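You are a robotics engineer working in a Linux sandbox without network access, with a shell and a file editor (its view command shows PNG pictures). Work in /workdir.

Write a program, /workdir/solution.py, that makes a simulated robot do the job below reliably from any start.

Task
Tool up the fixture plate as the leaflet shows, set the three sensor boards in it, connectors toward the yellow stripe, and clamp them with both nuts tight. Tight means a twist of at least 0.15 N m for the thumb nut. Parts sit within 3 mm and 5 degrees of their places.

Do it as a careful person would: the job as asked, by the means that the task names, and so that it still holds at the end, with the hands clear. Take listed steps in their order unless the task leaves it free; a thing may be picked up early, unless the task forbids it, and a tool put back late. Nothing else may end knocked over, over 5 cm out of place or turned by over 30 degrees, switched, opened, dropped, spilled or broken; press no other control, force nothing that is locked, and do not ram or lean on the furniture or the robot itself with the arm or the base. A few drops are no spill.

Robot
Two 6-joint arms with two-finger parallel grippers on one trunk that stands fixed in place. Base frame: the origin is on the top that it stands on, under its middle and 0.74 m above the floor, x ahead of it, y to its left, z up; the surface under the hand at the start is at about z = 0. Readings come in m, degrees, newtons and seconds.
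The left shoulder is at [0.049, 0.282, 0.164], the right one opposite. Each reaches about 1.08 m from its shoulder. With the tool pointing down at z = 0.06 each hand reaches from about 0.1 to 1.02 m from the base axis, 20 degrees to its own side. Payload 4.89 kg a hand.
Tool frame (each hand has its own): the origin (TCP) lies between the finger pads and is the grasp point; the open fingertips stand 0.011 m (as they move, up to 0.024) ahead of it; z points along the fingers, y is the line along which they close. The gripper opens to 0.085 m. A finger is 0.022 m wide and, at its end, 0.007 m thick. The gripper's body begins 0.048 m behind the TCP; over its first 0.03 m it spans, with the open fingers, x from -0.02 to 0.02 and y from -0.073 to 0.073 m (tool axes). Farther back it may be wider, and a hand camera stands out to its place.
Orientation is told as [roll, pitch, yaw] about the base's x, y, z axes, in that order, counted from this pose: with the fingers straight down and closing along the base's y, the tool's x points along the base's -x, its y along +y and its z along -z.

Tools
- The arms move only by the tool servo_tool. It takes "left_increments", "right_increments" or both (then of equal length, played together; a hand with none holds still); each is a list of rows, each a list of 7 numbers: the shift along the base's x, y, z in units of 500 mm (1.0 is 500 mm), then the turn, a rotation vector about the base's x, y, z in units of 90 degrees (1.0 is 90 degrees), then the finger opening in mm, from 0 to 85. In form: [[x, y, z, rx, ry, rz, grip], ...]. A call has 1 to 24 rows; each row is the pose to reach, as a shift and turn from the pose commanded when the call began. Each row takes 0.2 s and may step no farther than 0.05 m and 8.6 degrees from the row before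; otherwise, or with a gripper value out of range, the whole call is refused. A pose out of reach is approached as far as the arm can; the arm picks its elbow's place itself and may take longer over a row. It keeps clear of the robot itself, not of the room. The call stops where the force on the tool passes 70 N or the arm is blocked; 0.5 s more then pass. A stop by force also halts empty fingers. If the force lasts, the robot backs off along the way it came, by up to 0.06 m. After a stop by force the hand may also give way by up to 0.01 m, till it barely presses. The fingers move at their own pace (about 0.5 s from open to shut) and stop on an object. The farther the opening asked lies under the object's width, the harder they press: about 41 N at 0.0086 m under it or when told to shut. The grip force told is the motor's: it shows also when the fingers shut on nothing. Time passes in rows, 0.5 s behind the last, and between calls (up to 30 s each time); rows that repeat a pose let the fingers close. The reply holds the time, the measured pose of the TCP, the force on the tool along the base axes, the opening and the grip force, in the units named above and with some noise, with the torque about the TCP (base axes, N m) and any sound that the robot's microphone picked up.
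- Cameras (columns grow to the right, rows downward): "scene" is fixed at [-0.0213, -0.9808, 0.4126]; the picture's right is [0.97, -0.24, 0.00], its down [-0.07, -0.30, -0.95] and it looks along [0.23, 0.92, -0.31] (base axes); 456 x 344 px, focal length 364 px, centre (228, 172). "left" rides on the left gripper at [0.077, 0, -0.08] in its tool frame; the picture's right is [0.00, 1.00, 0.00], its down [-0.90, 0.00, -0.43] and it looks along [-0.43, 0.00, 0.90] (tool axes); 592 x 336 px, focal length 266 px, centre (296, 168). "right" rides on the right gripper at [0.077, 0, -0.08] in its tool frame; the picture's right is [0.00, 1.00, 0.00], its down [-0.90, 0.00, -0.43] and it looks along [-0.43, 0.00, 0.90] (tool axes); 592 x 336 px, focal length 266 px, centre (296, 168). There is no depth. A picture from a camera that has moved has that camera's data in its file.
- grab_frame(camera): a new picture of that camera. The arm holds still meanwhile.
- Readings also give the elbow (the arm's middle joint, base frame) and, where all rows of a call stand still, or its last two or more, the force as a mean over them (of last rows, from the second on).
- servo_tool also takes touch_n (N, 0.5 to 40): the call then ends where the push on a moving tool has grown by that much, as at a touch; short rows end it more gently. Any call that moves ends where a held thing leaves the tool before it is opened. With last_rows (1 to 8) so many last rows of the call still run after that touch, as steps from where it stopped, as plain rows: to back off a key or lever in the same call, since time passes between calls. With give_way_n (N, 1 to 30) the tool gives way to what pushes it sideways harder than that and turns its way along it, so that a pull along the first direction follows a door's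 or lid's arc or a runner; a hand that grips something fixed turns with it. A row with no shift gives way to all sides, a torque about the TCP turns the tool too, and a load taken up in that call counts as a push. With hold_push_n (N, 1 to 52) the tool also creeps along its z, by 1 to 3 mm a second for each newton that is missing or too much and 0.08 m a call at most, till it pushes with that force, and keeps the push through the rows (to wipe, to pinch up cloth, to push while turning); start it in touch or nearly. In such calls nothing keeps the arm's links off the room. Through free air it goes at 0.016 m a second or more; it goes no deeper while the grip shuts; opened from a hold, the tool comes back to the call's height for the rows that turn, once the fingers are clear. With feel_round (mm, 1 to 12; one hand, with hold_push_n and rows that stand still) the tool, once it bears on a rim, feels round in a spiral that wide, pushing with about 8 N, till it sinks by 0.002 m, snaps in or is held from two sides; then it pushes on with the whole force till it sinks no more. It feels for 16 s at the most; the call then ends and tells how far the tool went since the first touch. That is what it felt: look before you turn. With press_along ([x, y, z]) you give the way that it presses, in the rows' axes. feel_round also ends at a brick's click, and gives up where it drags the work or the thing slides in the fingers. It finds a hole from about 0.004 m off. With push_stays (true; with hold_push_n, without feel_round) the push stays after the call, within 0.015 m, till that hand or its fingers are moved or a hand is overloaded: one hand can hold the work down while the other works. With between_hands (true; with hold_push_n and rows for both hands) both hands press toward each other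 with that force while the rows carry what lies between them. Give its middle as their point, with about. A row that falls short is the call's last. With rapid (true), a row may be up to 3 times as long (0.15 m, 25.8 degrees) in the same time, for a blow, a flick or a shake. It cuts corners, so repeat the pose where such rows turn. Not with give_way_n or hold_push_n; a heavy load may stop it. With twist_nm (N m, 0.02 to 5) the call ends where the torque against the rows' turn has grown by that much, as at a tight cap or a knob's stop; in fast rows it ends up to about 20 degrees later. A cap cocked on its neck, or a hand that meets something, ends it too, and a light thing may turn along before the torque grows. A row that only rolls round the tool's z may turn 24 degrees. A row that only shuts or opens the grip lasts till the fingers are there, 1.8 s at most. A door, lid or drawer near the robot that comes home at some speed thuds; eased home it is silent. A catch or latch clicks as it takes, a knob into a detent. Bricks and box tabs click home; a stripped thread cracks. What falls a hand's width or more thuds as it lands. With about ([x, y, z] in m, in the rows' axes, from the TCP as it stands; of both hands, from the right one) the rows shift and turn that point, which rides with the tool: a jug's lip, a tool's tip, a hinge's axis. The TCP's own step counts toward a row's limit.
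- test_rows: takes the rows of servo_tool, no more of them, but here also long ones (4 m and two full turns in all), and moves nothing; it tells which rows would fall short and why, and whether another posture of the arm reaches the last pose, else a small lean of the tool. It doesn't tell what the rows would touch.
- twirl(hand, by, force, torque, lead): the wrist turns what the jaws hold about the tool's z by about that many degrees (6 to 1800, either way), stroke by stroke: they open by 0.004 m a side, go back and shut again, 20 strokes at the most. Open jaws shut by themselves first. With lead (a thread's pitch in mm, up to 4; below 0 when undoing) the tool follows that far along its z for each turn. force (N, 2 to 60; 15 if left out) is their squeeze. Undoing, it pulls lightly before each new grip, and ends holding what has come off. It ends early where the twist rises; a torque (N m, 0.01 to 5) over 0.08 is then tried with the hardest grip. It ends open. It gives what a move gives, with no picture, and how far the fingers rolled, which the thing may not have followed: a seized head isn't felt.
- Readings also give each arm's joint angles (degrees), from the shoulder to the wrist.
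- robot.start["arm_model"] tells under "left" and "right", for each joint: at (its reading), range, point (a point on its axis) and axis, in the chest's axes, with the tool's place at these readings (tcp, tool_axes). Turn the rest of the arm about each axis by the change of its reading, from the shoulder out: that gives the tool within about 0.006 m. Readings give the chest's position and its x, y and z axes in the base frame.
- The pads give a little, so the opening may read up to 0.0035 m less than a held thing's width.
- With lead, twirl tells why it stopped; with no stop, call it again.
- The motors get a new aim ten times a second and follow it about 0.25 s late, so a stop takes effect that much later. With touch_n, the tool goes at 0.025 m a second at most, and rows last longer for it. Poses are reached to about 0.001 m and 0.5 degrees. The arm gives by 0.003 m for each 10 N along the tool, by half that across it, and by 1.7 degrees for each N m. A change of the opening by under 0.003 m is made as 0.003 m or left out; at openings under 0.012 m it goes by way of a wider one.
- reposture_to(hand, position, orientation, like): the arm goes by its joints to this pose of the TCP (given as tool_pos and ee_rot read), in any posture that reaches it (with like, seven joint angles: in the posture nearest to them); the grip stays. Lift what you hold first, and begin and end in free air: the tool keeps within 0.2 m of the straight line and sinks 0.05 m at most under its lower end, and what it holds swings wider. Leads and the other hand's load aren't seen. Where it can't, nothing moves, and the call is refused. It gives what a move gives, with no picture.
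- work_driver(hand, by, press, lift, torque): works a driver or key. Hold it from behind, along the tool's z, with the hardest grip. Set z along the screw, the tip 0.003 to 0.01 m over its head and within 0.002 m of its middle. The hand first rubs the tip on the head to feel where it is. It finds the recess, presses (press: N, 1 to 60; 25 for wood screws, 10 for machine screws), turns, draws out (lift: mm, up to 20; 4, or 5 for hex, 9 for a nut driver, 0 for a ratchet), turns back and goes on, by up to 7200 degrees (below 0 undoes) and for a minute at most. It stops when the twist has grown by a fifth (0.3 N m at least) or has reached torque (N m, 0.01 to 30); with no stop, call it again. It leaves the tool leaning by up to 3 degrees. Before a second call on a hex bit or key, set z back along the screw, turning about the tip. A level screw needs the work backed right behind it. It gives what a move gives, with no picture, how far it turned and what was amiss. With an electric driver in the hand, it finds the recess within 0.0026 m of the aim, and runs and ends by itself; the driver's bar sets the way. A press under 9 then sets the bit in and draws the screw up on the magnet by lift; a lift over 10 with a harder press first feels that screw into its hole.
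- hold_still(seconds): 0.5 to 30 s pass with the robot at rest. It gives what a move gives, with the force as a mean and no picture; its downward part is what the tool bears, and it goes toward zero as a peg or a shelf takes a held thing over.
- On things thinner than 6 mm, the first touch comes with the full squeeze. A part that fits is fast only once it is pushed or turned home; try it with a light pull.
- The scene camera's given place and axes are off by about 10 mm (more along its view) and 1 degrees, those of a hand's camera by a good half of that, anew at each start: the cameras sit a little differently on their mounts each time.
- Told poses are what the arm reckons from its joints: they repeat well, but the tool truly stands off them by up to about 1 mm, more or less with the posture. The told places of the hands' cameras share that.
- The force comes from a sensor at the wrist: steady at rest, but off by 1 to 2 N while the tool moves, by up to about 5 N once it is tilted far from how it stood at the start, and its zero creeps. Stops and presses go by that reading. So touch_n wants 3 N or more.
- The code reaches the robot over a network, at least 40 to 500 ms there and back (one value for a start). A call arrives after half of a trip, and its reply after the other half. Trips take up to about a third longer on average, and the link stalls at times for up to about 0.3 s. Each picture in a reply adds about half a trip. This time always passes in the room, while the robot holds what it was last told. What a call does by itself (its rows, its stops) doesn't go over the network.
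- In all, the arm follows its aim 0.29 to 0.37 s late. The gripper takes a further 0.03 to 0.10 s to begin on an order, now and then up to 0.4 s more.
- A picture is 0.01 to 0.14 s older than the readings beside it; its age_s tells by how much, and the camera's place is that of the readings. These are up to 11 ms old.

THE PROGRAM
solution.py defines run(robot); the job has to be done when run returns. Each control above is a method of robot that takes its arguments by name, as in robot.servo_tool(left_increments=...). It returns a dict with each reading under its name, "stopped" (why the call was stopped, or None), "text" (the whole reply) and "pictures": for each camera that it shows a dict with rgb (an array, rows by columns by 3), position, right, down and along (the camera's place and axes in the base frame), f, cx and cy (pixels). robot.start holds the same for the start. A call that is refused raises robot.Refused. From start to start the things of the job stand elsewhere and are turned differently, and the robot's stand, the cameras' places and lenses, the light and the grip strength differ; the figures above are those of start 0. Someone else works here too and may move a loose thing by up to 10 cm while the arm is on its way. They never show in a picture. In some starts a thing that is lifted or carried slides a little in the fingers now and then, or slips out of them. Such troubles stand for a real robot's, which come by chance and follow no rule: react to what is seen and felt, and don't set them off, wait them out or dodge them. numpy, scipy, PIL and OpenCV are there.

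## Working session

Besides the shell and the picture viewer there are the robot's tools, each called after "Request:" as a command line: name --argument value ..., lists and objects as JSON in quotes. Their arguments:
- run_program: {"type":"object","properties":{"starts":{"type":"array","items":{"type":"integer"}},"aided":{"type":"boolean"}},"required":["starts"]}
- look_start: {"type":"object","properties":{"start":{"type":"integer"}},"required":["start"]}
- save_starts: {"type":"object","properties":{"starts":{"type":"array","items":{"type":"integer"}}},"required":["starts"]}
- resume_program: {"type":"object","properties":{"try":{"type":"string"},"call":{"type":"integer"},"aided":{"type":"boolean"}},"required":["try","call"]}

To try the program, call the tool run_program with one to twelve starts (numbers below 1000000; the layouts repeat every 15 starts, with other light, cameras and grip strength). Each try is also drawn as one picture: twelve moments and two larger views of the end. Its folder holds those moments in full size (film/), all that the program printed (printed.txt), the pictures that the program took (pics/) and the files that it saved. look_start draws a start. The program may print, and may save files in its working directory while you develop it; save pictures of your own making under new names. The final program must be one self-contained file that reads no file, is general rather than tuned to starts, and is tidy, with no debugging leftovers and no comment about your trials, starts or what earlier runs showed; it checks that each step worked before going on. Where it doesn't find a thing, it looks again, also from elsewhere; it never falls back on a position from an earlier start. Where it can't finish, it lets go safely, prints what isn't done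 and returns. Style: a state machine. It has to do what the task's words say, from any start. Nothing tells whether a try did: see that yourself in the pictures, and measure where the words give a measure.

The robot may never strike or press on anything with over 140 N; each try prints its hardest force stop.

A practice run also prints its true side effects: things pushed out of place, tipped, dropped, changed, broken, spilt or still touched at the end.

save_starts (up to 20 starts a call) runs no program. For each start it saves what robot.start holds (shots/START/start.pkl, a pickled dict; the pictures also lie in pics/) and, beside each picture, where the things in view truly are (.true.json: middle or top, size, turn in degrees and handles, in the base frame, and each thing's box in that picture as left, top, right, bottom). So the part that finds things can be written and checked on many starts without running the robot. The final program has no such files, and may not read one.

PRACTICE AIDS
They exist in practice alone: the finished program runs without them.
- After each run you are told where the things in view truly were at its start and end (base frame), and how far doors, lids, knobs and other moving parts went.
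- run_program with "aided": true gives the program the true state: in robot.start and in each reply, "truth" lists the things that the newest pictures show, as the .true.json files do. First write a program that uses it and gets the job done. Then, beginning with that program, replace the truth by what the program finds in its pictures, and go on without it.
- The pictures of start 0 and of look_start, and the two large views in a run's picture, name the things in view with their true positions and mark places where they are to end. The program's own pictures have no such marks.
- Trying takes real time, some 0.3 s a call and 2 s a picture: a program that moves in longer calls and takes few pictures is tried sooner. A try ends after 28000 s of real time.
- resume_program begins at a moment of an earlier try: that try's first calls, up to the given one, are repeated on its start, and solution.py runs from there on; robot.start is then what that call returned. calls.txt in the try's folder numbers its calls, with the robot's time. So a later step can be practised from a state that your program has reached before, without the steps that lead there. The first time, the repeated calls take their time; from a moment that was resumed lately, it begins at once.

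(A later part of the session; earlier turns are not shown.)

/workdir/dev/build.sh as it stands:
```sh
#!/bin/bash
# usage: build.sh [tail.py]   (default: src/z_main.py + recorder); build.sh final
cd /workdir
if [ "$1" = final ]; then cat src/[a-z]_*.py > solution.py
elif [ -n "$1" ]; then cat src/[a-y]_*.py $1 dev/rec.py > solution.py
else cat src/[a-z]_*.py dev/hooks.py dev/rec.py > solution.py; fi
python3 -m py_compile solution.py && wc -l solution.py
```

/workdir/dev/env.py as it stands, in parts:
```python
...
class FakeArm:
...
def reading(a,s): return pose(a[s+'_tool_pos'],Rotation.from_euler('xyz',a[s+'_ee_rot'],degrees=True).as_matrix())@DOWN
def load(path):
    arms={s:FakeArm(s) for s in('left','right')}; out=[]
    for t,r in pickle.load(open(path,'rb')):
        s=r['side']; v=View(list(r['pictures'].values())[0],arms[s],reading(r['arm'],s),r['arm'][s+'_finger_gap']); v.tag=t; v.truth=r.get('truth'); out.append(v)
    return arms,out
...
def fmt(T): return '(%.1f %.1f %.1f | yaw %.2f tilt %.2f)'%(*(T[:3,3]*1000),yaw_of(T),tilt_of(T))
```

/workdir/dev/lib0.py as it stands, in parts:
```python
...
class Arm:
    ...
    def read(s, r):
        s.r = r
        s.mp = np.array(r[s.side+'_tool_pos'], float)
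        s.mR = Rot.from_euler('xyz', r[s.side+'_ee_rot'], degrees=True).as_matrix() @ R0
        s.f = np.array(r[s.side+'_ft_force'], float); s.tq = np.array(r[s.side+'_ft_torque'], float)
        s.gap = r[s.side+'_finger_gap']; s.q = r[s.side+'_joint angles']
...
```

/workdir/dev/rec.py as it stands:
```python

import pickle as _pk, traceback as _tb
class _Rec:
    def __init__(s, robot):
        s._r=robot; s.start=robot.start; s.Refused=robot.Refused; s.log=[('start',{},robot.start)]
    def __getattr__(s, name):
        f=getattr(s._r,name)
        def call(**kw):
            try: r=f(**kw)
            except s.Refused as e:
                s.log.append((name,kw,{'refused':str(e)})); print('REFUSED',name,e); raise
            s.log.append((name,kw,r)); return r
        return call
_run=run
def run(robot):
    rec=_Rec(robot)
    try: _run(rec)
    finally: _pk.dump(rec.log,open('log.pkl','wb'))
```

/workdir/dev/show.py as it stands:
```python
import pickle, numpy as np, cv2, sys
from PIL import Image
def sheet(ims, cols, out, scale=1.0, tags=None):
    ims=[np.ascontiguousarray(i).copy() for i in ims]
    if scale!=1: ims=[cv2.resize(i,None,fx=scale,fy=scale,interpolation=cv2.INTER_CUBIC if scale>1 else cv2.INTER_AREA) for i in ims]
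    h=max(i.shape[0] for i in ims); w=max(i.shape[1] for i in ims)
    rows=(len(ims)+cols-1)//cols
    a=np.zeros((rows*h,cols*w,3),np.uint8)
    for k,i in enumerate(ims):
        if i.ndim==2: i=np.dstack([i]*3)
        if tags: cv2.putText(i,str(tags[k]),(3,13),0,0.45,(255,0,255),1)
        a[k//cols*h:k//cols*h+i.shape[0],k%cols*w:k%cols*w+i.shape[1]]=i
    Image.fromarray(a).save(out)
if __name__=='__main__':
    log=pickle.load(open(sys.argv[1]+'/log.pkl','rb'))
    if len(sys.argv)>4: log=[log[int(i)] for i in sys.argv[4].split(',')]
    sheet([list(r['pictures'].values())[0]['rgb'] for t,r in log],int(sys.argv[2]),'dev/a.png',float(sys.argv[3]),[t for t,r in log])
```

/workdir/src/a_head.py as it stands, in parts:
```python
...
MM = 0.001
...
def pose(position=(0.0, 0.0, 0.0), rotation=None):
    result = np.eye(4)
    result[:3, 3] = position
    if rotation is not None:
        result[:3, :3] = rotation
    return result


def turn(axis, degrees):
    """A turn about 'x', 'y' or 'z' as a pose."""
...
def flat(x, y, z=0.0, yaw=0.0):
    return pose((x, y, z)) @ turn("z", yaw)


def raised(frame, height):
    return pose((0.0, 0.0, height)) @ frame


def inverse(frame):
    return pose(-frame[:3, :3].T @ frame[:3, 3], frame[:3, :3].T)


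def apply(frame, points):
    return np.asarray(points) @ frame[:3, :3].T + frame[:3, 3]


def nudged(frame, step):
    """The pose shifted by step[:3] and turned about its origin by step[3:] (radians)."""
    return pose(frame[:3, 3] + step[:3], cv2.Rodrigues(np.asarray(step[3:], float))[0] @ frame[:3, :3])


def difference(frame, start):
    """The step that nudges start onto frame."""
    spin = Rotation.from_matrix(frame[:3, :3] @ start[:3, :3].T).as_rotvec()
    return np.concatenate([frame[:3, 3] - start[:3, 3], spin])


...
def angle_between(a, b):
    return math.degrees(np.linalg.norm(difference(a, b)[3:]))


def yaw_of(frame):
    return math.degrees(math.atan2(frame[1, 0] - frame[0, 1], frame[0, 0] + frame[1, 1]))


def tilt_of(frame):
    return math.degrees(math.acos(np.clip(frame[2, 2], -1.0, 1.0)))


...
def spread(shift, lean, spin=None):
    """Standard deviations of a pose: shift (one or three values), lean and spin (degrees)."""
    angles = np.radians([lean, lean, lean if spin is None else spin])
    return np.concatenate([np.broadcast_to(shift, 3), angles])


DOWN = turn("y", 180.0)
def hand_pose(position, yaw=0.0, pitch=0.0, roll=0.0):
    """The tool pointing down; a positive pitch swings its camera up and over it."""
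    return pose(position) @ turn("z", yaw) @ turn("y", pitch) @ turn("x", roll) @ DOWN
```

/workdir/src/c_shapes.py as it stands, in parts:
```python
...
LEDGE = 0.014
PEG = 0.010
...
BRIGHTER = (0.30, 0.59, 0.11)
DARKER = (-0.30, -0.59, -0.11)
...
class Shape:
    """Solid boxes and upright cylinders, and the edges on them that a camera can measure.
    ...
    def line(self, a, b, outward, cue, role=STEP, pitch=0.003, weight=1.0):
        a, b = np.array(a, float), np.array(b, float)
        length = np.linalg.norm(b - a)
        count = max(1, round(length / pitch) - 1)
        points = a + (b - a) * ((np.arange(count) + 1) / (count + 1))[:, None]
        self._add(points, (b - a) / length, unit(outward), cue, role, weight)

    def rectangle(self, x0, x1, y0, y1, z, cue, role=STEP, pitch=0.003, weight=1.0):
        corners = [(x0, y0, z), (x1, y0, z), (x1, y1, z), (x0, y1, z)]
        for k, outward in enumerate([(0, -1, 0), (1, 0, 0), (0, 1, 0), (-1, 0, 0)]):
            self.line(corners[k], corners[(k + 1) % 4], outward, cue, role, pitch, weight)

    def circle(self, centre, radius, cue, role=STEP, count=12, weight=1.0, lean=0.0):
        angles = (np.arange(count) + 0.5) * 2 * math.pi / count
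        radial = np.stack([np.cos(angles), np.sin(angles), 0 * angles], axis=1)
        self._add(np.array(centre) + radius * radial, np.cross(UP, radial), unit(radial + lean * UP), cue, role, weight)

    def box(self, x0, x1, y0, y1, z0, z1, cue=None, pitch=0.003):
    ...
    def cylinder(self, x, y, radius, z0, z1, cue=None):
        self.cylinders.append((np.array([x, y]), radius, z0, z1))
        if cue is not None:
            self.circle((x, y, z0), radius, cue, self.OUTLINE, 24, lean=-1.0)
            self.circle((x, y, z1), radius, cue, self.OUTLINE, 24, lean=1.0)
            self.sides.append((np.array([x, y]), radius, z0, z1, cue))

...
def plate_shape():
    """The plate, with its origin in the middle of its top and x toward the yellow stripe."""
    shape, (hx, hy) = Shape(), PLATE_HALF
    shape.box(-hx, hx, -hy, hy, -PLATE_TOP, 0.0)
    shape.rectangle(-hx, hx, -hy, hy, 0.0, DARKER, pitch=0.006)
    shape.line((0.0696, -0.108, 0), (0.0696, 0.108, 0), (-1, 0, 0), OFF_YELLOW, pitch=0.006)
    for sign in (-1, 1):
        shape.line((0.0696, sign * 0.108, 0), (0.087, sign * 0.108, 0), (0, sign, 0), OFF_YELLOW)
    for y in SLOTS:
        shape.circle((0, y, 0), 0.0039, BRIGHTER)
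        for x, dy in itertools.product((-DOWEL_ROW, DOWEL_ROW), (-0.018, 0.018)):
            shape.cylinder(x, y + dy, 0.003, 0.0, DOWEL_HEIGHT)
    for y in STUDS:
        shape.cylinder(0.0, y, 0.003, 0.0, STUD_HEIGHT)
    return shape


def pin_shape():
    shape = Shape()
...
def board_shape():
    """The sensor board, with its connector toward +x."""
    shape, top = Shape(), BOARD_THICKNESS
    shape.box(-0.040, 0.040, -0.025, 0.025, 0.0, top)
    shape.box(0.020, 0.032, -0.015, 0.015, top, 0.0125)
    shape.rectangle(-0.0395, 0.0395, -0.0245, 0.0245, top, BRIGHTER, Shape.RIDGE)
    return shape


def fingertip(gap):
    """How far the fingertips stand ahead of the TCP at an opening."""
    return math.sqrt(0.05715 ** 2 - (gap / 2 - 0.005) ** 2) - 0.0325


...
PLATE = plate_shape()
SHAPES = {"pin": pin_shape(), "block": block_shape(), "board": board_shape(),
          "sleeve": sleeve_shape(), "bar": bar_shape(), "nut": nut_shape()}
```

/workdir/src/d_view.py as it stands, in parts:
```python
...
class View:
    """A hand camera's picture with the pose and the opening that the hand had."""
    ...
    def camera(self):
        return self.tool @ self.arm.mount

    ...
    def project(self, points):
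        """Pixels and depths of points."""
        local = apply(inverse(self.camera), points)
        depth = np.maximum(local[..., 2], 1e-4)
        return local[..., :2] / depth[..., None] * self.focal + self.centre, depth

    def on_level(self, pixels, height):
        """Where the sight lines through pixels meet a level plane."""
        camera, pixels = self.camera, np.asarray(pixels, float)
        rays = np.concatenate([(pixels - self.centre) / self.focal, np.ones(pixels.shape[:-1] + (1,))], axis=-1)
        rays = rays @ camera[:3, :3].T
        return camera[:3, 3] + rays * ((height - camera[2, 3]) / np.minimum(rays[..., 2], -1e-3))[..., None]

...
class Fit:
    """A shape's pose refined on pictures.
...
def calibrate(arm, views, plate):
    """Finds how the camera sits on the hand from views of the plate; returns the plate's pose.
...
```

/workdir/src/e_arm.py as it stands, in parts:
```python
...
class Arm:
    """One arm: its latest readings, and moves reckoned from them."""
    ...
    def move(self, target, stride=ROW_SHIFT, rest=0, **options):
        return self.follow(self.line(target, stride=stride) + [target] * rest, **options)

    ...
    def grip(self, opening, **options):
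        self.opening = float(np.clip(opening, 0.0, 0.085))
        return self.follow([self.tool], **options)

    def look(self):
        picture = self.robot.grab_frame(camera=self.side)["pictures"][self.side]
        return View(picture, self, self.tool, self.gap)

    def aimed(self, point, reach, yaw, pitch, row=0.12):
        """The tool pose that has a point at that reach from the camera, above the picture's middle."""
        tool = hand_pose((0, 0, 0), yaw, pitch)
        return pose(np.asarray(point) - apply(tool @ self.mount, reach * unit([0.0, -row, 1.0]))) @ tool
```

```bash
cd /workdir
cat > dev/t3.py <<'E'
exec(open('/workdir/dev/env.py').read())
arms,V=load('data/close0.pkl')
M=pickle.load(open('data/mount0.pkl','rb'))
for s in arms: arms[s].mount=M[s]
def rect(v,T,hx,hy,z,s=8):
    xs=np.arange(-hx*s,hx*s)/s*MM; ys=-np.arange(-hy*s,hy*s)/s*MM
    P=np.stack(np.broadcast_arrays(xs[None,:],ys[:,None],z),-1)
    px=v.project(apply(T,P))[0].astype('f4'); im=cv2.remap(v.rgb,px[...,0],px[...,1],cv2.INTER_CUBIC)
    for k in range(-hx//10*10,hx,10): cv2.line(im,((k+hx)*s,0),((k+hx)*s,8),(255,0,255),1)
    for k in range(-hy//10*10,hy,10): cv2.line(im,(0,(k+hy)*s),(8,(k+hy)*s),(255,0,255),1)
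    return im
ims=[]
for i in (48,49,50,51):
    v=V[i]; bs=[t for t in v.truth if 'board' in str(t)]
    c=v.on_level((296,140),0)
    print(i,c,bs[:1] if i==48 else '')
    b=min(bs,key=lambda t:np.linalg.norm(np.array(t['middle'])[:2]-c[:2])); print(b)
    T=flat(*b['middle'][:2],0,b['turn'] if 'turn' in b else b['yaw'])
    f=Fit(SHAPES['board'],T,[v],spread((3*MM,3*MM,0.01*MM),0.01,3)); print(fmt(f.frame),f.support,apply(inverse(f.frame),v.camera[:3,3]))
    ims.append(rect(v,f.frame,50,40,0.0016))
sheet(ims,2,'dev/a.png')
E
python3 dev/t3.py
```

```text
48 [0.2878 0.4565 0.    ] [{'name': 'sensor board', 'centre': [0.368, 0.452, 0.006], 'size': [0.05, 0.08, 0.012], 'yaw': -47.0, 'tilt': 0, 'foot_top_z': [0.0, 0.013]}]Traceback (most recent call last):
  File "/workdir/dev/t3.py", line 17, in <module>
    b=min(bs,key=lambda t:np.linalg.norm(np.array(t['middle'])[:2]-c[:2])); print(b)
  File "/workdir/dev/t3.py", line 17, in <lambda>
    b=min(bs,key=lambda t:np.linalg.norm(np.array(t['middle'])[:2]-c[:2])); print(b)
                                                  ~^^^^^^^^^^
KeyError: 'middle'
```

```bash
cd /workdir && sed -i "s/'middle'/'centre'/g; s/b\['turn'\] if 'turn' in b else b\['yaw'\]/b['yaw']+90/" dev/t3.py && python3 dev/t3.py
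```

```text
48 [0.2878 0.4565 0.    ] [{'name': 'sensor board', 'centre': [0.368, 0.452, 0.006], 'size': [0.05, 0.08, 0.012], 'yaw': -47.0, 'tilt': 0, 'foot_top_z': [0.0, 0.013]}]
{'name': 'sensor board', 'centre': [0.368, 0.452, 0.006], 'size': [0.05, 0.08, 0.012], 'yaw': -47.0, 'tilt': 0, 'foot_top_z': [0.0, 0.013]}
(369.5 451.8 -0.0 | yaw 42.92 tilt 0.00) 0.881223072837469 [-0.0569  0.0689  0.1263]
49 [0.2964 0.4494 0.    ] 
{'name': 'sensor board', 'centre': [0.368, 0.452, 0.006], 'size': [0.05, 0.08, 0.012], 'yaw': -47.0, 'tilt': 0, 'foot_top_z': [0.0, 0.013]}
(369.3 450.7 -0.0 | yaw 42.72 tilt 0.00) 0.9518712777427615 [-0.0568  0.148   0.2055]
50 [0.2641 0.4295 0.    ] 
{'name': 'sensor board', 'centre': [0.368, 0.452, 0.006], 'size': [0.05, 0.08, 0.012], 'yaw': -47.0, 'tilt': 0, 'foot_top_z': [0.0, 0.013]}
(369.1 451.6 -0.0 | yaw 42.85 tilt 0.00) 0.96526300164983 [-0.0299  0.0543  0.2025]
51 [0.2947 0.4567 0.    ] 
{'name': 'sensor board', 'centre': [0.368, 0.452, 0.006], 'size': [0.05, 0.08, 0.012], 'yaw': -47.0, 'tilt': 0, 'foot_top_z': [0.0, 0.013]}
(368.8 451.3 -0.0 | yaw 42.86 tilt 0.00) 0.888589286101908 [-0.1503  0.0543  0.2057]
```

View /workdir/dev/a.png

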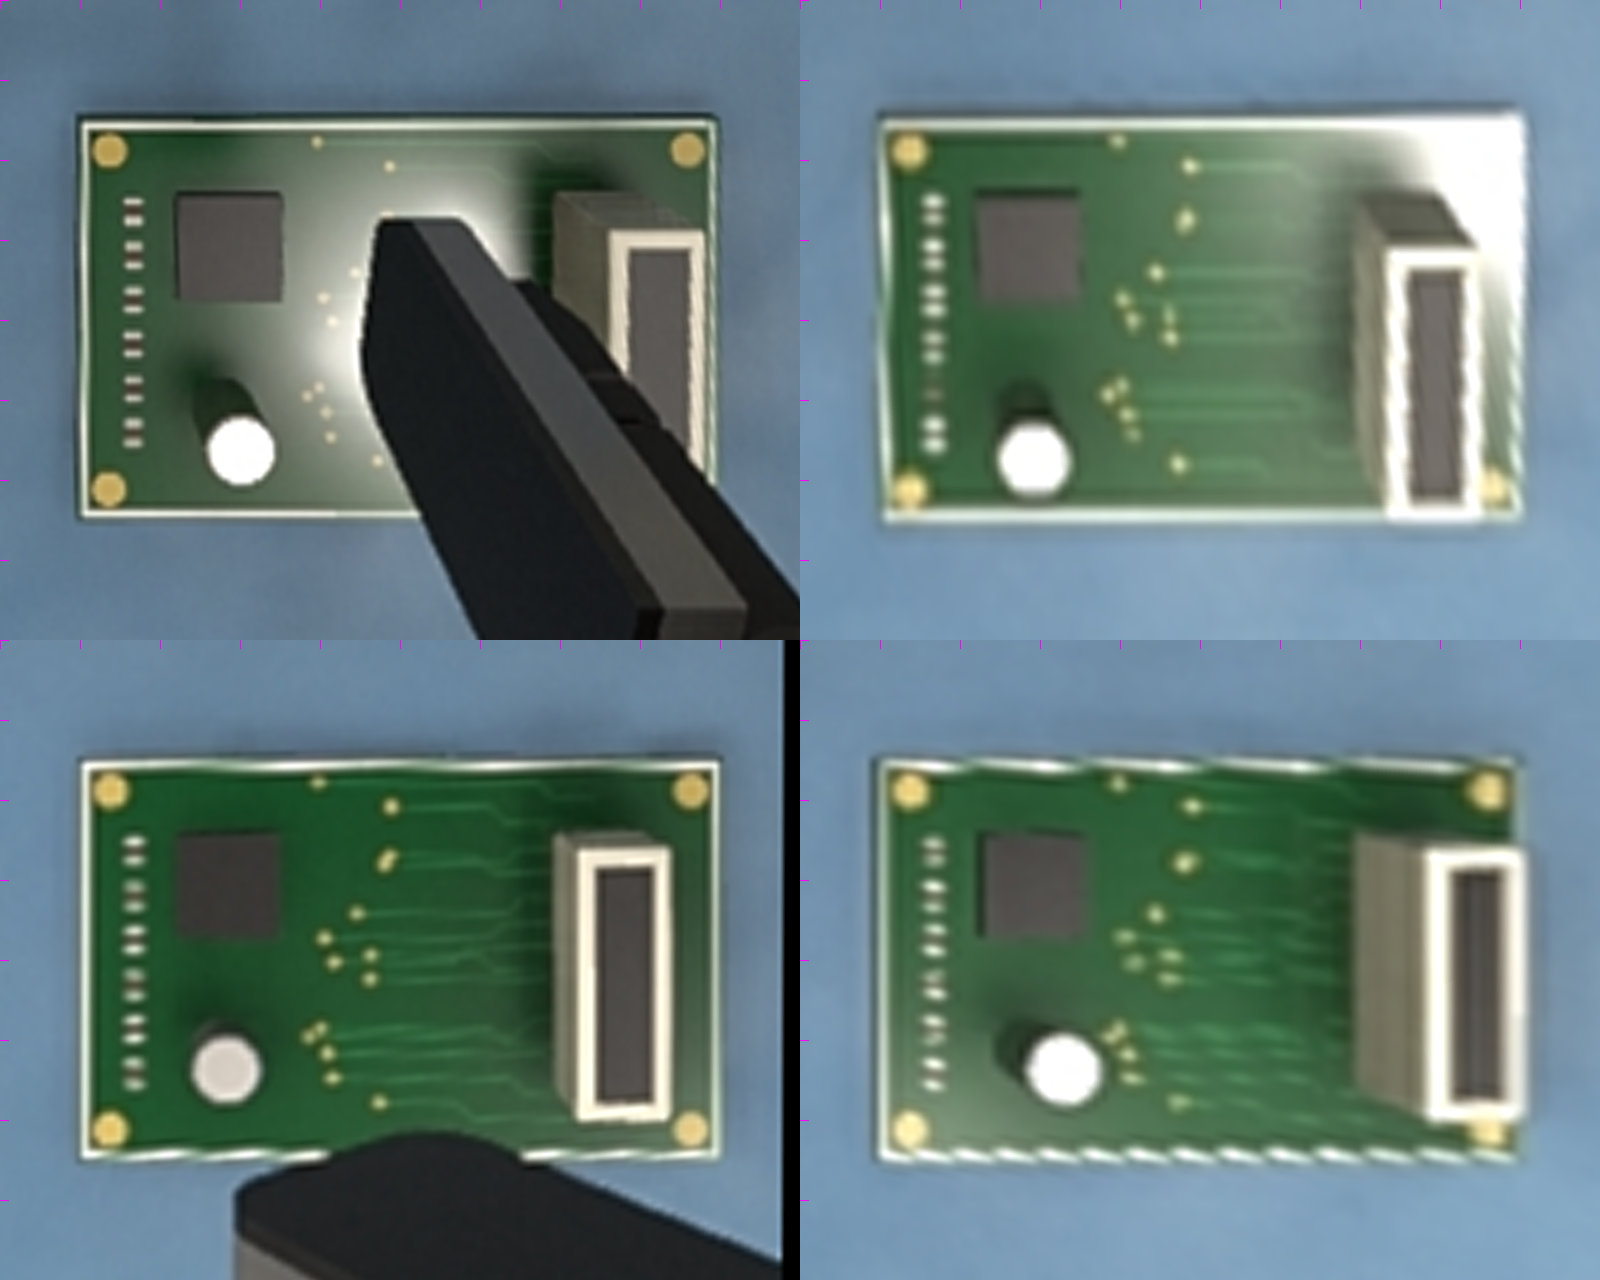

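```bash
cd /workdir && python3 - <<'E'
s=open('src/c_shapes.py').read()
old=s[s.index("    shape.box(0.020, 0.032, -0.015"):s.index("    return shape\n\n\ndef fingertip")]
new='''    shape.box(0.0195, 0.0305, -0.016, 0.016, top, 0.0126)
    shape.cylinder(-0.022, -0.011, 0.004, top, 0.0096)
    shape.rectangle(-0.0395, 0.0395, -0.0245, 0.0245, top, BRIGHTER, Shape.RIDGE)
    shape.rectangle(0.0215, 0.0285, -0.014, 0.014, 0.0126, BRIGHTER)
    shape.rectangle(0.0195, 0.0305, -0.016, 0.016, 0.0126, DARKER)
    shape.circle((-0.022, -0.011, 0.0096), 0.004, DARKER)
'''
open('src/c_shapes.py','w').write(s.replace(old,new))
E
cat > dev/xc.py <<'E'
np.set_printoptions(precision=2,suppress=True,linewidth=200)
import pickle
def fmt(T): return '(%.1f %.1f %.1f | yaw %.2f tilt %.2f)'%(*(T[:3,3]*1000),yaw_of(T),tilt_of(T))
def err(a,T): d=difference(a.tool,T); return np.r_[d[:3]*1000,np.degrees(d[3:])].round(2)
NOMINAL=pose((0.077,0,-0.08),Rotation.from_euler('xyz',[-25.5,0,90],degrees=True).as_matrix())
def setup(robot):
    L,R=Arm(robot,'left'),Arm(robot,'right')
    L.mount=nudged(NOMINAL,np.r_[np.array([-1.41,1.13,7.92])*MM,np.radians([-0.05,0.24,0.15])])
    R.mount=nudged(NOMINAL,np.r_[np.array([-1.5,1.2,0.28])*MM,np.radians([0.25,0.09,0.42])])
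    L.plate=flat(0.3042,-0.0401,0.042); R.plate=flat(0.3049,-0.040,0.042)
    return L,R
def park(a): a.move(raised(a.tool,max(0,0.2-a.tool[2,3]))); a.move(hand_pose((0.35,0.55*a.sign,0.3)))
def over(a,T,h=0.14):
    if a.tool[2,3]<h-0.002: a.move(raised(a.tool,h-a.tool[2,3]))
    a.move(raised(T,h-T[2,3]))
def precise(a,T,n=8,tol=0.3*MM):
    for k in range(n):
        if np.linalg.norm(difference(a.tool,T)[:2])<tol and angle_between(a.tool,T)<0.3: break
        a.move(T)
    return k
def inhand(a,kind,held,dev=None):
    v=a.look(); f=Fit(SHAPES[kind],a.tool@held,[v],spread((2*MM,2*MM,0.3*MM),0.3,3) if dev is None else dev,(5,3,2))
    return f
E
cat dev/xc.py - > dev/x2.py <<'E'
def run(robot):
    L,R=setup(robot)
    for a in (L,R): a.move(hand_pose((a.tool[0,3]-0.05,a.tool[1,3],0.4))); park(a)
    # finger profile seen by the left camera
    R.move(hand_pose((0.3,-0.1,0.2),90))
    L.move(pose((0.3,0.15,0.2))@turn('z',90)@turn('y',65)@DOWN)
    L.move(L.aimed((0.3,-0.1,0.23),0.2,90,110,row=0.12)) if False else None
    for g in (85,54,20):
        R.grip(g*MM); L.look()
    park(L)
    a=R; P=a.plate
    # stud and dowel heights
    a.grip(0.0)
    for name,p,h in (('stud',(0,-0.138),0.06),('dowel',(-0.0515,-0.018),0.02)):
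        T=P@hand_pose((*p,h+fingertip(0))); over(a,T,0.16); a.move(T); a.move(raised(T,-0.02),stride=0.001,touch_n=5)
        print(name,a.tool[2,3]-fingertip(0)-0.042,a.force)
    a.move(raised(a.tool,0.1)); a.grip(0.03)
    pin=flat(0.3699,-0.3198)
    G=hand_pose((0,0,0.0115+fingertip(0.014)),0)
    over(a,pin@G); a.move(pin@G); precise(a,pin@G); a.look(); a.grip(0.0); print('gap',a.gap,a.squeeze,a.force)
    held=inverse(a.tool)@pin
    f=inhand(a,'pin',held); print('pin gripped',fmt(f.frame),f.support)
    a.move(raised(a.tool,0.05)); f=inhand(a,'pin',held); print('pin lifted',fmt(inverse(a.tool)@f.frame),fmt(held),f.support); held=inverse(a.tool)@f.frame
    target=P@flat(0,0,-PEG)
    for dx,dy in ((0,0),(0.5,0),(1,0),(1.5,0),(2,0),(-1,0),(-1.5,0),(-2,0),(0,1),(0,1.5),(0,2),(0,-1),(0,-1.5),(0,-2),(3,0),(0,0)):
        T=pose((dx*MM,dy*MM,0))@target@hand_pose((0,0,0)); T[:3,3]-=T[:3,:3]@held[:3,3]
        if a.tool[1,3]<-0.2: over(a,T)
        a.move(raised(T,PEG+0.003)); n=precise(a,raised(T,PEG+0.003)); e=err(a,T)
        if (dx,dy)==(0,0):
            v=a.look(); f=Fit(PLATE,P,[v],spread((2*MM,2*MM,0.3*MM),0.1,0.5),(5,3,2),others=[(SHAPES['pin'],a.tool@held)]); g=Fit(SHAPES['pin'],a.tool@held,[v],spread((2*MM,2*MM,0.3*MM),0.3,3),(5,3,2)); print('plate',fmt(f.frame),f.support,'pin',fmt(g.frame),g.support)
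        a.move(raised(a.tool,-PEG-0.006),stride=0.001,touch_n=8)
        print(dx,dy,n,'before',e[:2],'after',err(a,T)[:3],a.force,a.stopped is not None,a.gap)
        if (dx,dy)!=(0,0) or False: pass
        last=a.tool
        a.move(raised(a.tool,0.015))
    a.move(last,stride=0.001,touch_n=8); a.grip(0.022); a.look(); a.move(raised(a.tool,0.08)); a.look()
E
dev/build.sh dev/x2.py
```

```text
796 solution.py
```

Request:
run_program --starts '[0]' --aided true

```text
start 0: the program ran to its end; ended at 271 s after 178 calls; force stops 0; side effects: none; picture: runs/011_start0/film.png
truly, at the start (base frame, m): stop block middle [0.369, 0.203, 0.011], turned 153.0 degrees; sensor board middle [0.287, 0.456, 0.006], turned -47.0 degrees; support pin middle [0.37, -0.32, 0.012], turned 98.0 degrees; stop block middle [0.54, 0.203, 0.011], turned 36.0 degrees; stop block middle [0.452, 0.247, 0.011], turned 107.0 degrees; support pin middle [0.441, -0.493, 0.012], turned 16.0 degrees; stop block middle [0.356, 0.31, 0.011], turned 25.0 degrees; stop block middle [0.46, 0.388, 0.011], turned -97.0 degrees; sensor board middle [0.479, 0.054, 0.006], turned -29.0 degrees; hold-down bar middle [0.369, -0.235, 0.008], turned 3.0 degrees; spacer sleeve middle [0.431, -0.393, 0.01], turned 115.0 degrees; spacer sleeve middle [0.45, -0.156, 0.01], turned 66.0 degrees; thumb nut middle [0.347, -0.382, 0.01], turned -109.0 degrees; thumb nut middle [0.408, -0.064, 0.01], turned 159.0 degrees; leaflet middle [0.639, -0.078, 0.133], turned -89.0 degrees; black antistatic tote middle [0.61, 0.39, 0.028], turned -90.0 degrees
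truly, at the end (base frame, m): support pin middle [0.06, -0.296, 0.012], turned -142.0 degrees; stop block middle [0.369, 0.203, 0.011], turned 153.0 degrees; sensor board middle [0.287, 0.456, 0.006], turned -47.0 degrees; support pin middle [0.305, -0.04, 0.044], turned 99.0 degrees; stop block middle [0.54, 0.203, 0.011], turned 36.0 degrees; stop block middle [0.452, 0.247, 0.011], turned 107.0 degrees; sensor board middle [0.178, 0.077, 0.006], turned -159.0 degrees; support pin middle [0.441, -0.493, 0.012], turned 16.0 degrees; stop block middle [0.356, 0.31, 0.011], turned 25.0 degrees; sensor board middle [0.479, 0.054, 0.006], turned -29.0 degrees; hold-down bar middle [0.369, -0.235, 0.008], turned 3.0 degrees; spacer sleeve middle [0.431, -0.393, 0.01], turned 115.0 degrees; spacer sleeve middle [0.45, -0.156, 0.01], turned 66.0 degrees; thumb nut middle [0.347, -0.382, 0.01], turned -109.0 degrees; thumb nut middle [0.408, -0.064, 0.01], turned 159.0 degrees; leaflet middle [0.639, -0.078, 0.133], turned -89.0 degrees
stud 0.040469142813409166 [ 0.  -0.7  0.6]
dowel 0.009369142813409177 [ 0.3 -0.9  1.1]
gap 0.014 41.1 [0.  0.1 0.3]
pin gripped (369.5 -319.6 -0.1 | yaw 0.03 tilt 0.03) 0.7377767892860752
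pin lifted (0.7 0.7 36.3 | yaw 116.52 tilt 179.85) (0.2 0.2 36.2 | yaw 90.10 tilt 179.86) 0.7657970874640098
plate (305.1 -39.9 42.3 | yaw 0.07 tilt 0.09) 0.8394326938507071 pin (304.9 -40.0 45.6 | yaw 0.14 tilt 0.08) 0.5831339089029585
0 0 7 before [0.13 0.66] after [-0.27  0.66 -0.07] [-1.7 -1.5  5.4] False 0.014
0.5 0 7 before [0.43 0.86] after [-0.97  0.56  7.33] [ 0.5 -1.3  0.1] True 0.014
1 0 7 before [ 0.23 -0.14] after [-0.57  0.46  8.43] [-0.9 -0.9  0.6] True 0.0136
1.5 0 7 before [-0.17  0.16] after [-0.67  0.36  8.93] [-1.1  0.7  0.4] True 0.0136
2 0 7 before [-0.17 -0.24] after [-0.07 -0.34 10.03] [ 0.  -1.2  0.6] True 0.0136
-1 0 7 before [-0.67  0.06] after [ 0.33  0.86 -0.07] [ 1.  -0.4  1.8] True 0.0136
-1.5 0 7 before [-0.37 -0.24] after [ 0.53  0.66 -0.17] [0.5 0.1 1.5] True 0.0136
-2 0 4 before [-0.27 -0.04] after [0.93 0.56 0.13] [3.1 0.7 5.1] False 0.0136
0 1 0 before [-0.27 -0.04] after [-0.67 -0.04 -0.07] [-1.4 -1.6  6.8] False 0.0136
0 1.5 7 before [0.43 0.06] after [-0.67 -0.84  0.13] [-0.9 -0.9  1.3] True 0.0136
0 2 4 before [-0.17 -0.14] after [-0.67 -1.14  0.03] [-1.1 -1.1  1. ] True 0.0136
0 -1 2 before [ 0.23 -0.14] after [-0.47  0.96  7.33] [-0.1  2.6 -0.1] True 0.0136
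0 -1.5 4 before [-0.07 -0.24] after [ 0.43 -0.44  9.83] [ 0.1 -0.3  1. ] True 0.0136
0 -2 1 before [0.23 0.16] after [0.43 0.06 9.73] [ 0.3 -0.2  1.9] True 0.0136
3 0 7 before [-0.07 -0.44] after [-0.17 -0.44  9.93] [ 0.1 -0.4  1.6] True 0.0136
plate (304.7 -40.0 42.1 | yaw 0.10 tilt 0.11) 0.8378838856596987 pin (304.8 -40.7 44.7 | yaw 0.17 tilt 0.25) 0.6729194582251626
0 0 0 before [0.03 0.16] after [-0.37  0.66  0.03] [-0.7 -0.3  1.5] True 0.0136
```

```bash
cd /workdir && cat >> dev/env.py <<'E'
def loadlog(run,mounts=None):
    path=sorted(glob.glob(f'/workdir/runs/{run}*/log.pkl'))[0] if not str(run).endswith('.pkl') else run
    log=pickle.load(open(path,'rb')); arms={s:FakeArm(s) for s in('left','right')}; V=[]; last=log[0][2]
    if mounts:
        for s in arms: arms[s].mount=mounts[s]
    for i,(n,kw,r) in enumerate(log):
        if 'left_tool_pos' in r: last=r
        if n=='grab_frame' and kw['camera'] in arms:
            s=kw['camera']; v=View(r['pictures'][s],arms[s],reading(last,s),last[s+'_finger_gap']); v.call=i; v.truth=r.get('truth'); v.reply=last; V.append(v)
    return log,arms,V
M0=pickle.load(open('/workdir/data/mount0.pkl','rb'))
E
cat > dev/t3.py <<'E'
exec(open('/workdir/dev/env.py').read())
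log,arms,V=loadlog('011',M0)
sheet([v.rgb for v in V],2,'dev/a.png',1.3)
E
python3 dev/t3.py
```

```text
(no output)
```

View /workdir/dev/a.png

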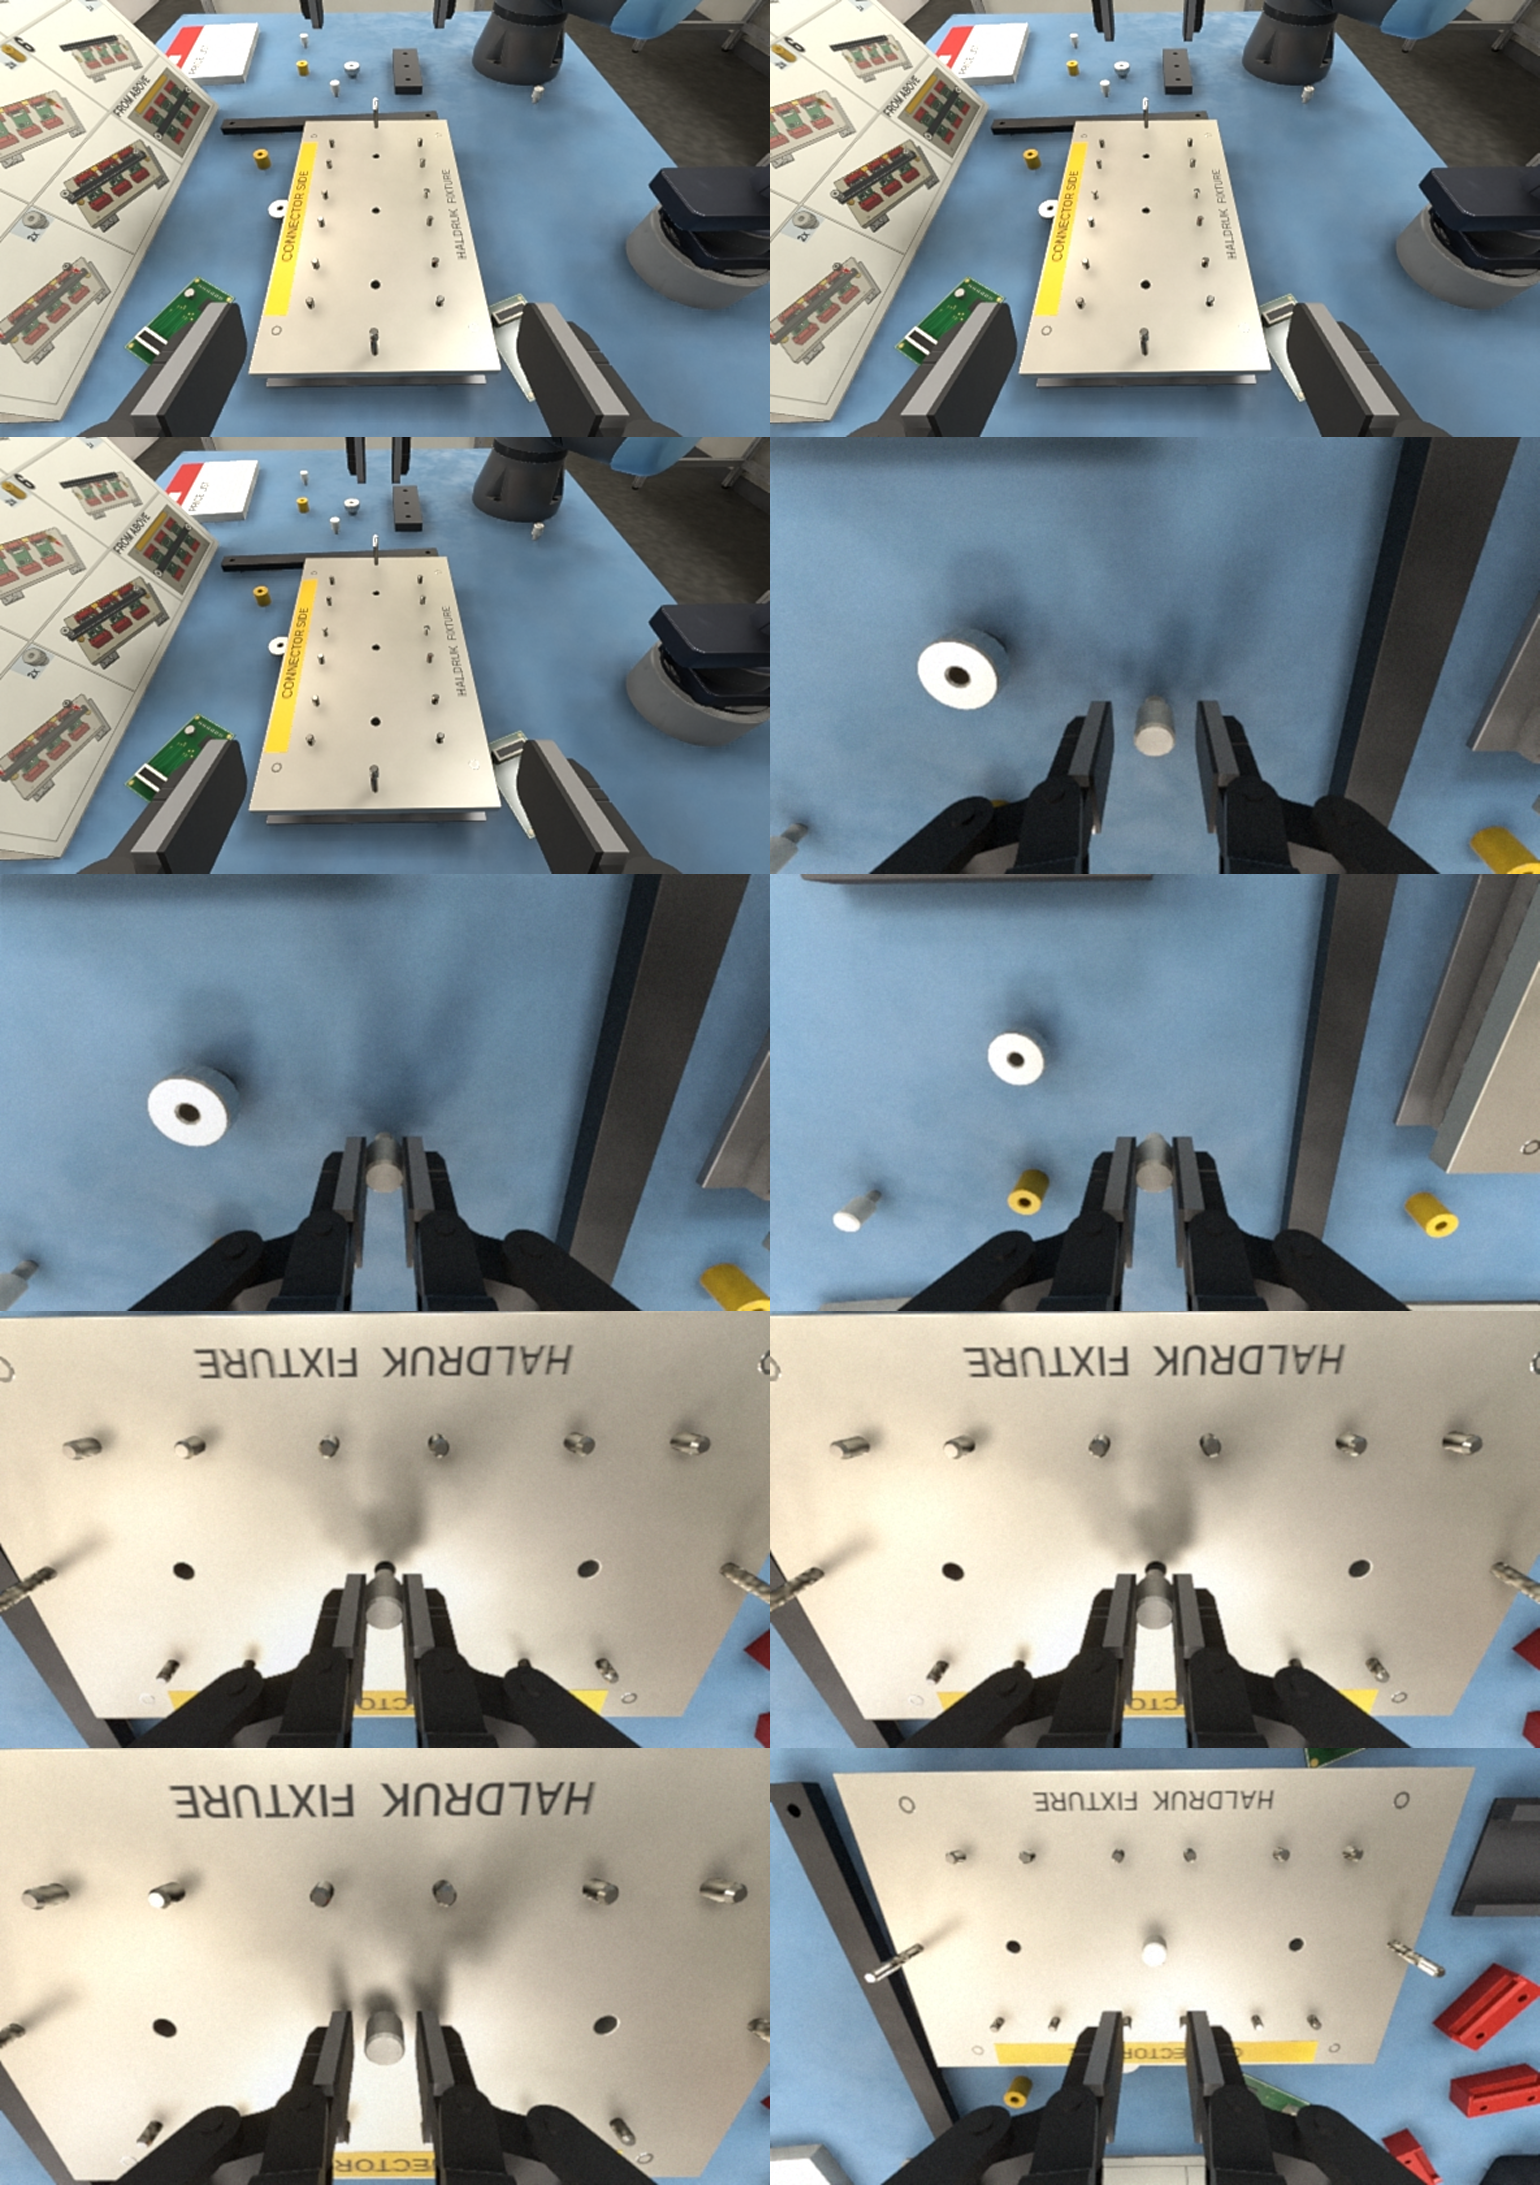

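```bash
cd /workdir && sed -i 's/^STUD_HEIGHT = .*/STUD_HEIGHT = 0.041/' src/c_shapes.py && cat >> dev/xc.py <<'E'
def locate(a,kind,T,yaw=0,dev=None):
    a.move(raised(a.tool,max(0,0.16-a.tool[2,3]))); 
    W=a.aimed(T[:3,3],0.24 if kind!='bar' else 0.33,yaw,0); a.move(W,rest=1); v=a.look()
    tr=[t for t in (a.robot.log[-1][2].get('truth') or []) if kind in t['name']]
    if tr:
        t=min(tr,key=lambda t:np.linalg.norm(np.array(t['centre'][:2])-T[:2,3])); T=T.copy(); T[:2,3]=t['centre'][:2]
    f=Fit(SHAPES[kind],T,[v],spread((3*MM,3*MM,0.05*MM),0.05,3 if kind in('block','board','bar') else 0.01)); print(kind,'at',fmt(f.frame),round(f.support,2)); return f.frame
def take(a,kind,T,G,opening,close=0.0):
    a.grip(opening); over(a,T@G); a.move(raised(T@G,0.02)); precise(a,raised(T@G,0.02),3); a.move(T@G,stride=0.004,touch_n=8); a.look(); a.grip(close); print(' gap',a.gap,a.squeeze,a.force,a.stopped)
    held=inverse(a.tool)@T; a.move(raised(a.tool,0.06)); f=inhand(a,kind,held); h=inverse(a.tool)@f.frame
    print(' held',fmt(held),'seen',fmt(h),round(f.support,2),difference(h,held)[3:]*57.3,a.force); return held,h
def trial(a,T,offs,depth,force=10):
    for dx,dy,dw in offs:
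        U=pose((dx*MM,dy*MM,0))@T; U[:3,:3]=turn('z',dw)[:3,:3]@U[:3,:3]
        a.move(raised(U,depth+0.003)); n=precise(a,raised(U,depth+0.003),3); e=err(a,T)
        a.move(raised(a.tool,-depth-0.008),stride=0.002,touch_n=force)
        print('  ',dx,dy,dw,'before',e[[0,1,5]],'after',err(a,T)[[0,1,2,5]],a.force,a.stopped is not None,a.gap)
        if (dx,dy,dw)!=offs[-1]: a.move(raised(a.tool,T[2,3]+depth+0.003-a.tool[2,3]))
E
cat dev/xc.py - > dev/x3.py <<'E'
def run(robot):
    L,R=setup(robot)
    for a in (L,R): a.move(hand_pose((a.tool[0,3]-0.05,a.tool[1,3],0.4))); park(a)
    R.move(hand_pose((0.3,-0.1,0.2),90))
    L.move(hand_pose((0.3,0.2,0.25),90)); L.move(hand_pose((0.3,0.1,0.18),90,85))
    for g in (85,54,20):
        R.grip(g*MM); L.look()
    L.move(hand_pose((0.3,0.2,0.25),90)); park(L)
    a=R; P=a.plate
    T=locate(a,'pin',flat(0.37,-0.32)); held,h=take(a,'pin',T,hand_pose((0,0,0.036)),0.03); held[1,3]=0
    U=P@flat(0,0,-PEG)@inverse(held); over(a,U); trial(a,U,[(0,0,0)],PEG); a.grip(0.022); park(a)
    a=L; P=a.plate
    offs=[(1,0,0),(-1,0,0),(0,1,0),(0,-1,0),(2,0,0),(-2,0,0),(0,2,0),(0,-2,0),(0,0,2),(0,0,-2),(0,0,0)]
    T=locate(a,'block',flat(0.452,0.247,0,197)); held,h=take(a,'block',T,hand_pose((0,0,0.003+fingertip(0.026)),90),0.04)
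    U=P@flat(0.0475,0,0,180)@inverse(h); over(a,U); trial(a,U,offs,0.01); a.look(); a.grip(0.034); a.move(raised(a.tool,0.08)); a.look()
    T=locate(a,'block',flat(0.369,0.203,0,243)); held,h=take(a,'block',T,hand_pose((0,0,0.003+fingertip(0.06)),0),0.074)
    U=P@flat(-0.0475,0,0,0)@inverse(h); over(a,U); trial(a,U,offs,0.01); a.look(); a.grip(0.066); a.move(raised(a.tool,0.08)); a.look()
    T=locate(a,'board',flat(0.287,0.456,0,43)); T=locate(a,'board',T); held,h=take(a,'board',T,hand_pose((0,0,0.0003+fingertip(0.05)),0),0.064,0.046)
    U=P@flat(0,0,LEDGE,0)@inverse(h); over(a,U); trial(a,U,offs,0.007,6); a.look(); a.grip(0.056); a.move(raised(a.tool,0.08)); a.look()
    park(a)
E
dev/build.sh dev/x3.py
```

```text
798 solution.py
```

Request:
run_program --starts '[0]' --aided true

```text
start 0: the program ran to its end; ended at 411 s after 277 calls; force stops 0; side effects: none; picture: runs/012_start0/film.png
truly, at the start (base frame, m): stop block middle [0.369, 0.203, 0.011], turned 153.0 degrees; sensor board middle [0.287, 0.456, 0.006], turned -47.0 degrees; support pin middle [0.37, -0.32, 0.012], turned 98.0 degrees; stop block middle [0.54, 0.203, 0.011], turned 36.0 degrees; stop block middle [0.452, 0.247, 0.011], turned 107.0 degrees; support pin middle [0.441, -0.493, 0.012], turned 16.0 degrees; stop block middle [0.356, 0.31, 0.011], turned 25.0 degrees; stop block middle [0.46, 0.388, 0.011], turned -97.0 degrees; sensor board middle [0.479, 0.054, 0.006], turned -29.0 degrees; hold-down bar middle [0.369, -0.235, 0.008], turned 3.0 degrees; spacer sleeve middle [0.431, -0.393, 0.01], turned 115.0 degrees; spacer sleeve middle [0.45, -0.156, 0.01], turned 66.0 degrees; thumb nut middle [0.347, -0.382, 0.01], turned -109.0 degrees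; thumb nut middle [0.408, -0.064, 0.01], turned 159.0 degrees; leaflet middle [0.639, -0.078, 0.133], turned -89.0 degrees; black antistatic tote middle [0.61, 0.39, 0.028], turned -90.0 degrees
truly, at the end (base frame, m): stop block middle [0.258, -0.04, 0.053], turned -90.0 degrees; support pin middle [0.305, -0.04, 0.044], turned 100.0 degrees; stop block middle [0.54, 0.203, 0.011], turned 36.0 degrees; stop block middle [0.352, -0.04, 0.053], turned 90.0 degrees; sensor board middle [0.178, 0.077, 0.006], turned -159.0 degrees; support pin middle [0.441, -0.493, 0.012], turned 16.0 degrees; sensor board middle [0.479, 0.054, 0.006], turned -29.0 degrees; hold-down bar middle [0.369, -0.235, 0.008], turned 3.0 degrees; spacer sleeve middle [0.431, -0.393, 0.01], turned 115.0 degrees; spacer sleeve middle [0.45, -0.156, 0.01], turned 66.0 degrees; thumb nut middle [0.347, -0.382, 0.01], turned -109.0 degrees; thumb nut middle [0.408, -0.064, 0.01], turned 159.0 degrees; pin holder middle [0.255, -0.385, 0.008], turned -90.0 degrees; price list book middle [0.61, -0.46, 0.008], turned -84.0 degrees; board rest middle [0.265, 0.28, 0.009], turned -90.0 degrees; black antistatic tote middle [0.61, 0.39, 0.028], turned -90.0 degrees
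en (-0.2 0.1 22.2 | yaw 121.68 tilt 179.34) 0.87 [ 0.17 -0.23 -0.01] [ 0.7  0.8 -0.7]
   1 0 0 before [ 1.71  0.03 -0.14] after [ 1.31 -0.07 -0.29 -0.14] [-0.5  0.   1.3] True 0.06
   -1 0 0 before [-0.49 -0.37 -0.24] after [ 1.01 -0.17 -0.09 -0.14] [ 2.6 -1.1 -0.1] True 0.06
   0 1 0 before [ 0.21  0.93 -0.14] after [ 1.11  0.03 -0.09 -0.04] [ 2.9 -1.   0.1] True 0.06
   0 -1 0 before [ 0.21 -0.87 -0.14] after [ 1.11 -0.37 -0.39 -0.04] [ 3.4 -0.1  0.9] True 0.06
   2 0 0 before [ 2.21 -0.47 -0.14] after [ 1.81 -0.27 -0.29 -0.04] [-0.6  0.6  1.5] True 0.06
   -2 0 0 before [-1.69  0.13  0.16] after [-1.39  0.43  9.91  0.16] [-0.2  0.4  1.3] True 0.06
   0 2 0 before [ 0.71  1.83 -0.14] after [ 0.81  1.93  9.61 -0.14] [-0.5 -0.1  1. ] True 0.06
   0 -2 0 before [ 0.01 -2.17  0.26] after [-0.19 -2.17  9.71  0.26] [-0.8  0.4  1.5] True 0.06
   0 0 2 before [-0.49 -0.07  1.76] after [-0.49 -0.07  9.51  1.76] [-0.8  0.   1.3] True 0.06
   0 0 -2 before [-0.29  0.03 -1.94] after [-0.19 -0.07  9.41 -1.94] [-0.2  0.4  1.4] True 0.06
   0 0 0 before [-0.29  0.33  0.06] after [ 1.21 -0.07  0.01 -0.04] [ 3.3 -1.2  0.9] True 0.06
board at (287.1 454.8 -0.0 | yaw 42.58 tilt 0.00) 0.96
board at (287.0 454.9 -0.0 | yaw 42.57 tilt 0.01) 0.94
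 gap 0.0464 0.2 [-0.4  1.2 -0.4] None
 held (-0.2 0.5 65.2 | yaw -178.09 tilt 179.80) seen (-1.2 0.6 65.2 | yaw 179.56 tilt 179.80) 0.03 [ 0.    0.   -0.29] [-1.2  0.1  0. ]
   1 0 0 before [ 1.26 -0.05 -0.15] after [ 1.26 -0.25 -5.12 -0.15] [-0.1  0.6  1. ] False 0.0464
   -1 0 0 before [-0.54  0.35  0.35] after [-0.64  0.15 -5.32  0.35] [-0.6  0.3  0.8] False 0.0464
   0 1 0 before [ 0.16  1.15 -0.15] after [-0.34  1.05 -5.42 -0.15] [-0.6  1.1  1.4] False 0.0464
   0 -1 0 before [-0.14 -1.45 -0.15] after [ 0.26 -1.75 -4.32 -0.15] [-0.9 -0.2  1.1] False 0.0464
   2 0 0 before [ 2.56 -0.15 -0.15] after [ 2.76 -0.45 -5.22 -0.15] [-0.7  0.5  0.4] False 0.0464
   -2 0 0 before [-2.24  0.15 -0.15] after [-2.34 -0.15 -4.32 -0.15] [-0.9  0.4  0.3] False 0.0464
   0 2 0 before [ 0.16  2.25 -0.15] after [-0.44  2.35 -5.22 -0.15] [-0.7  0.6  0.1] False 0.0464
   0 -2 0 before [ 0.06 -2.45 -0.15] after [ 0.46 -1.65 -5.52 -0.15] [-1.   0.5  0.7] False 0.0464
   0 0 2 before [ 0.56 -0.05  1.75] after [ 0.56 -0.15 -5.12  1.75] [-0.5  0.4  0.4] False 0.0464
   0 0 -2 before [ 0.16 -0.05 -1.85] after [-0.04 -0.05 -4.92 -1.85] [-0.8  0.3  0.4] False 0.0464
   0 0 0 before [0.46 0.55 0.25] after [ 0.36  0.25 -5.82  0.25] [-0.6  0.6  0.7] False 0.0464
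```

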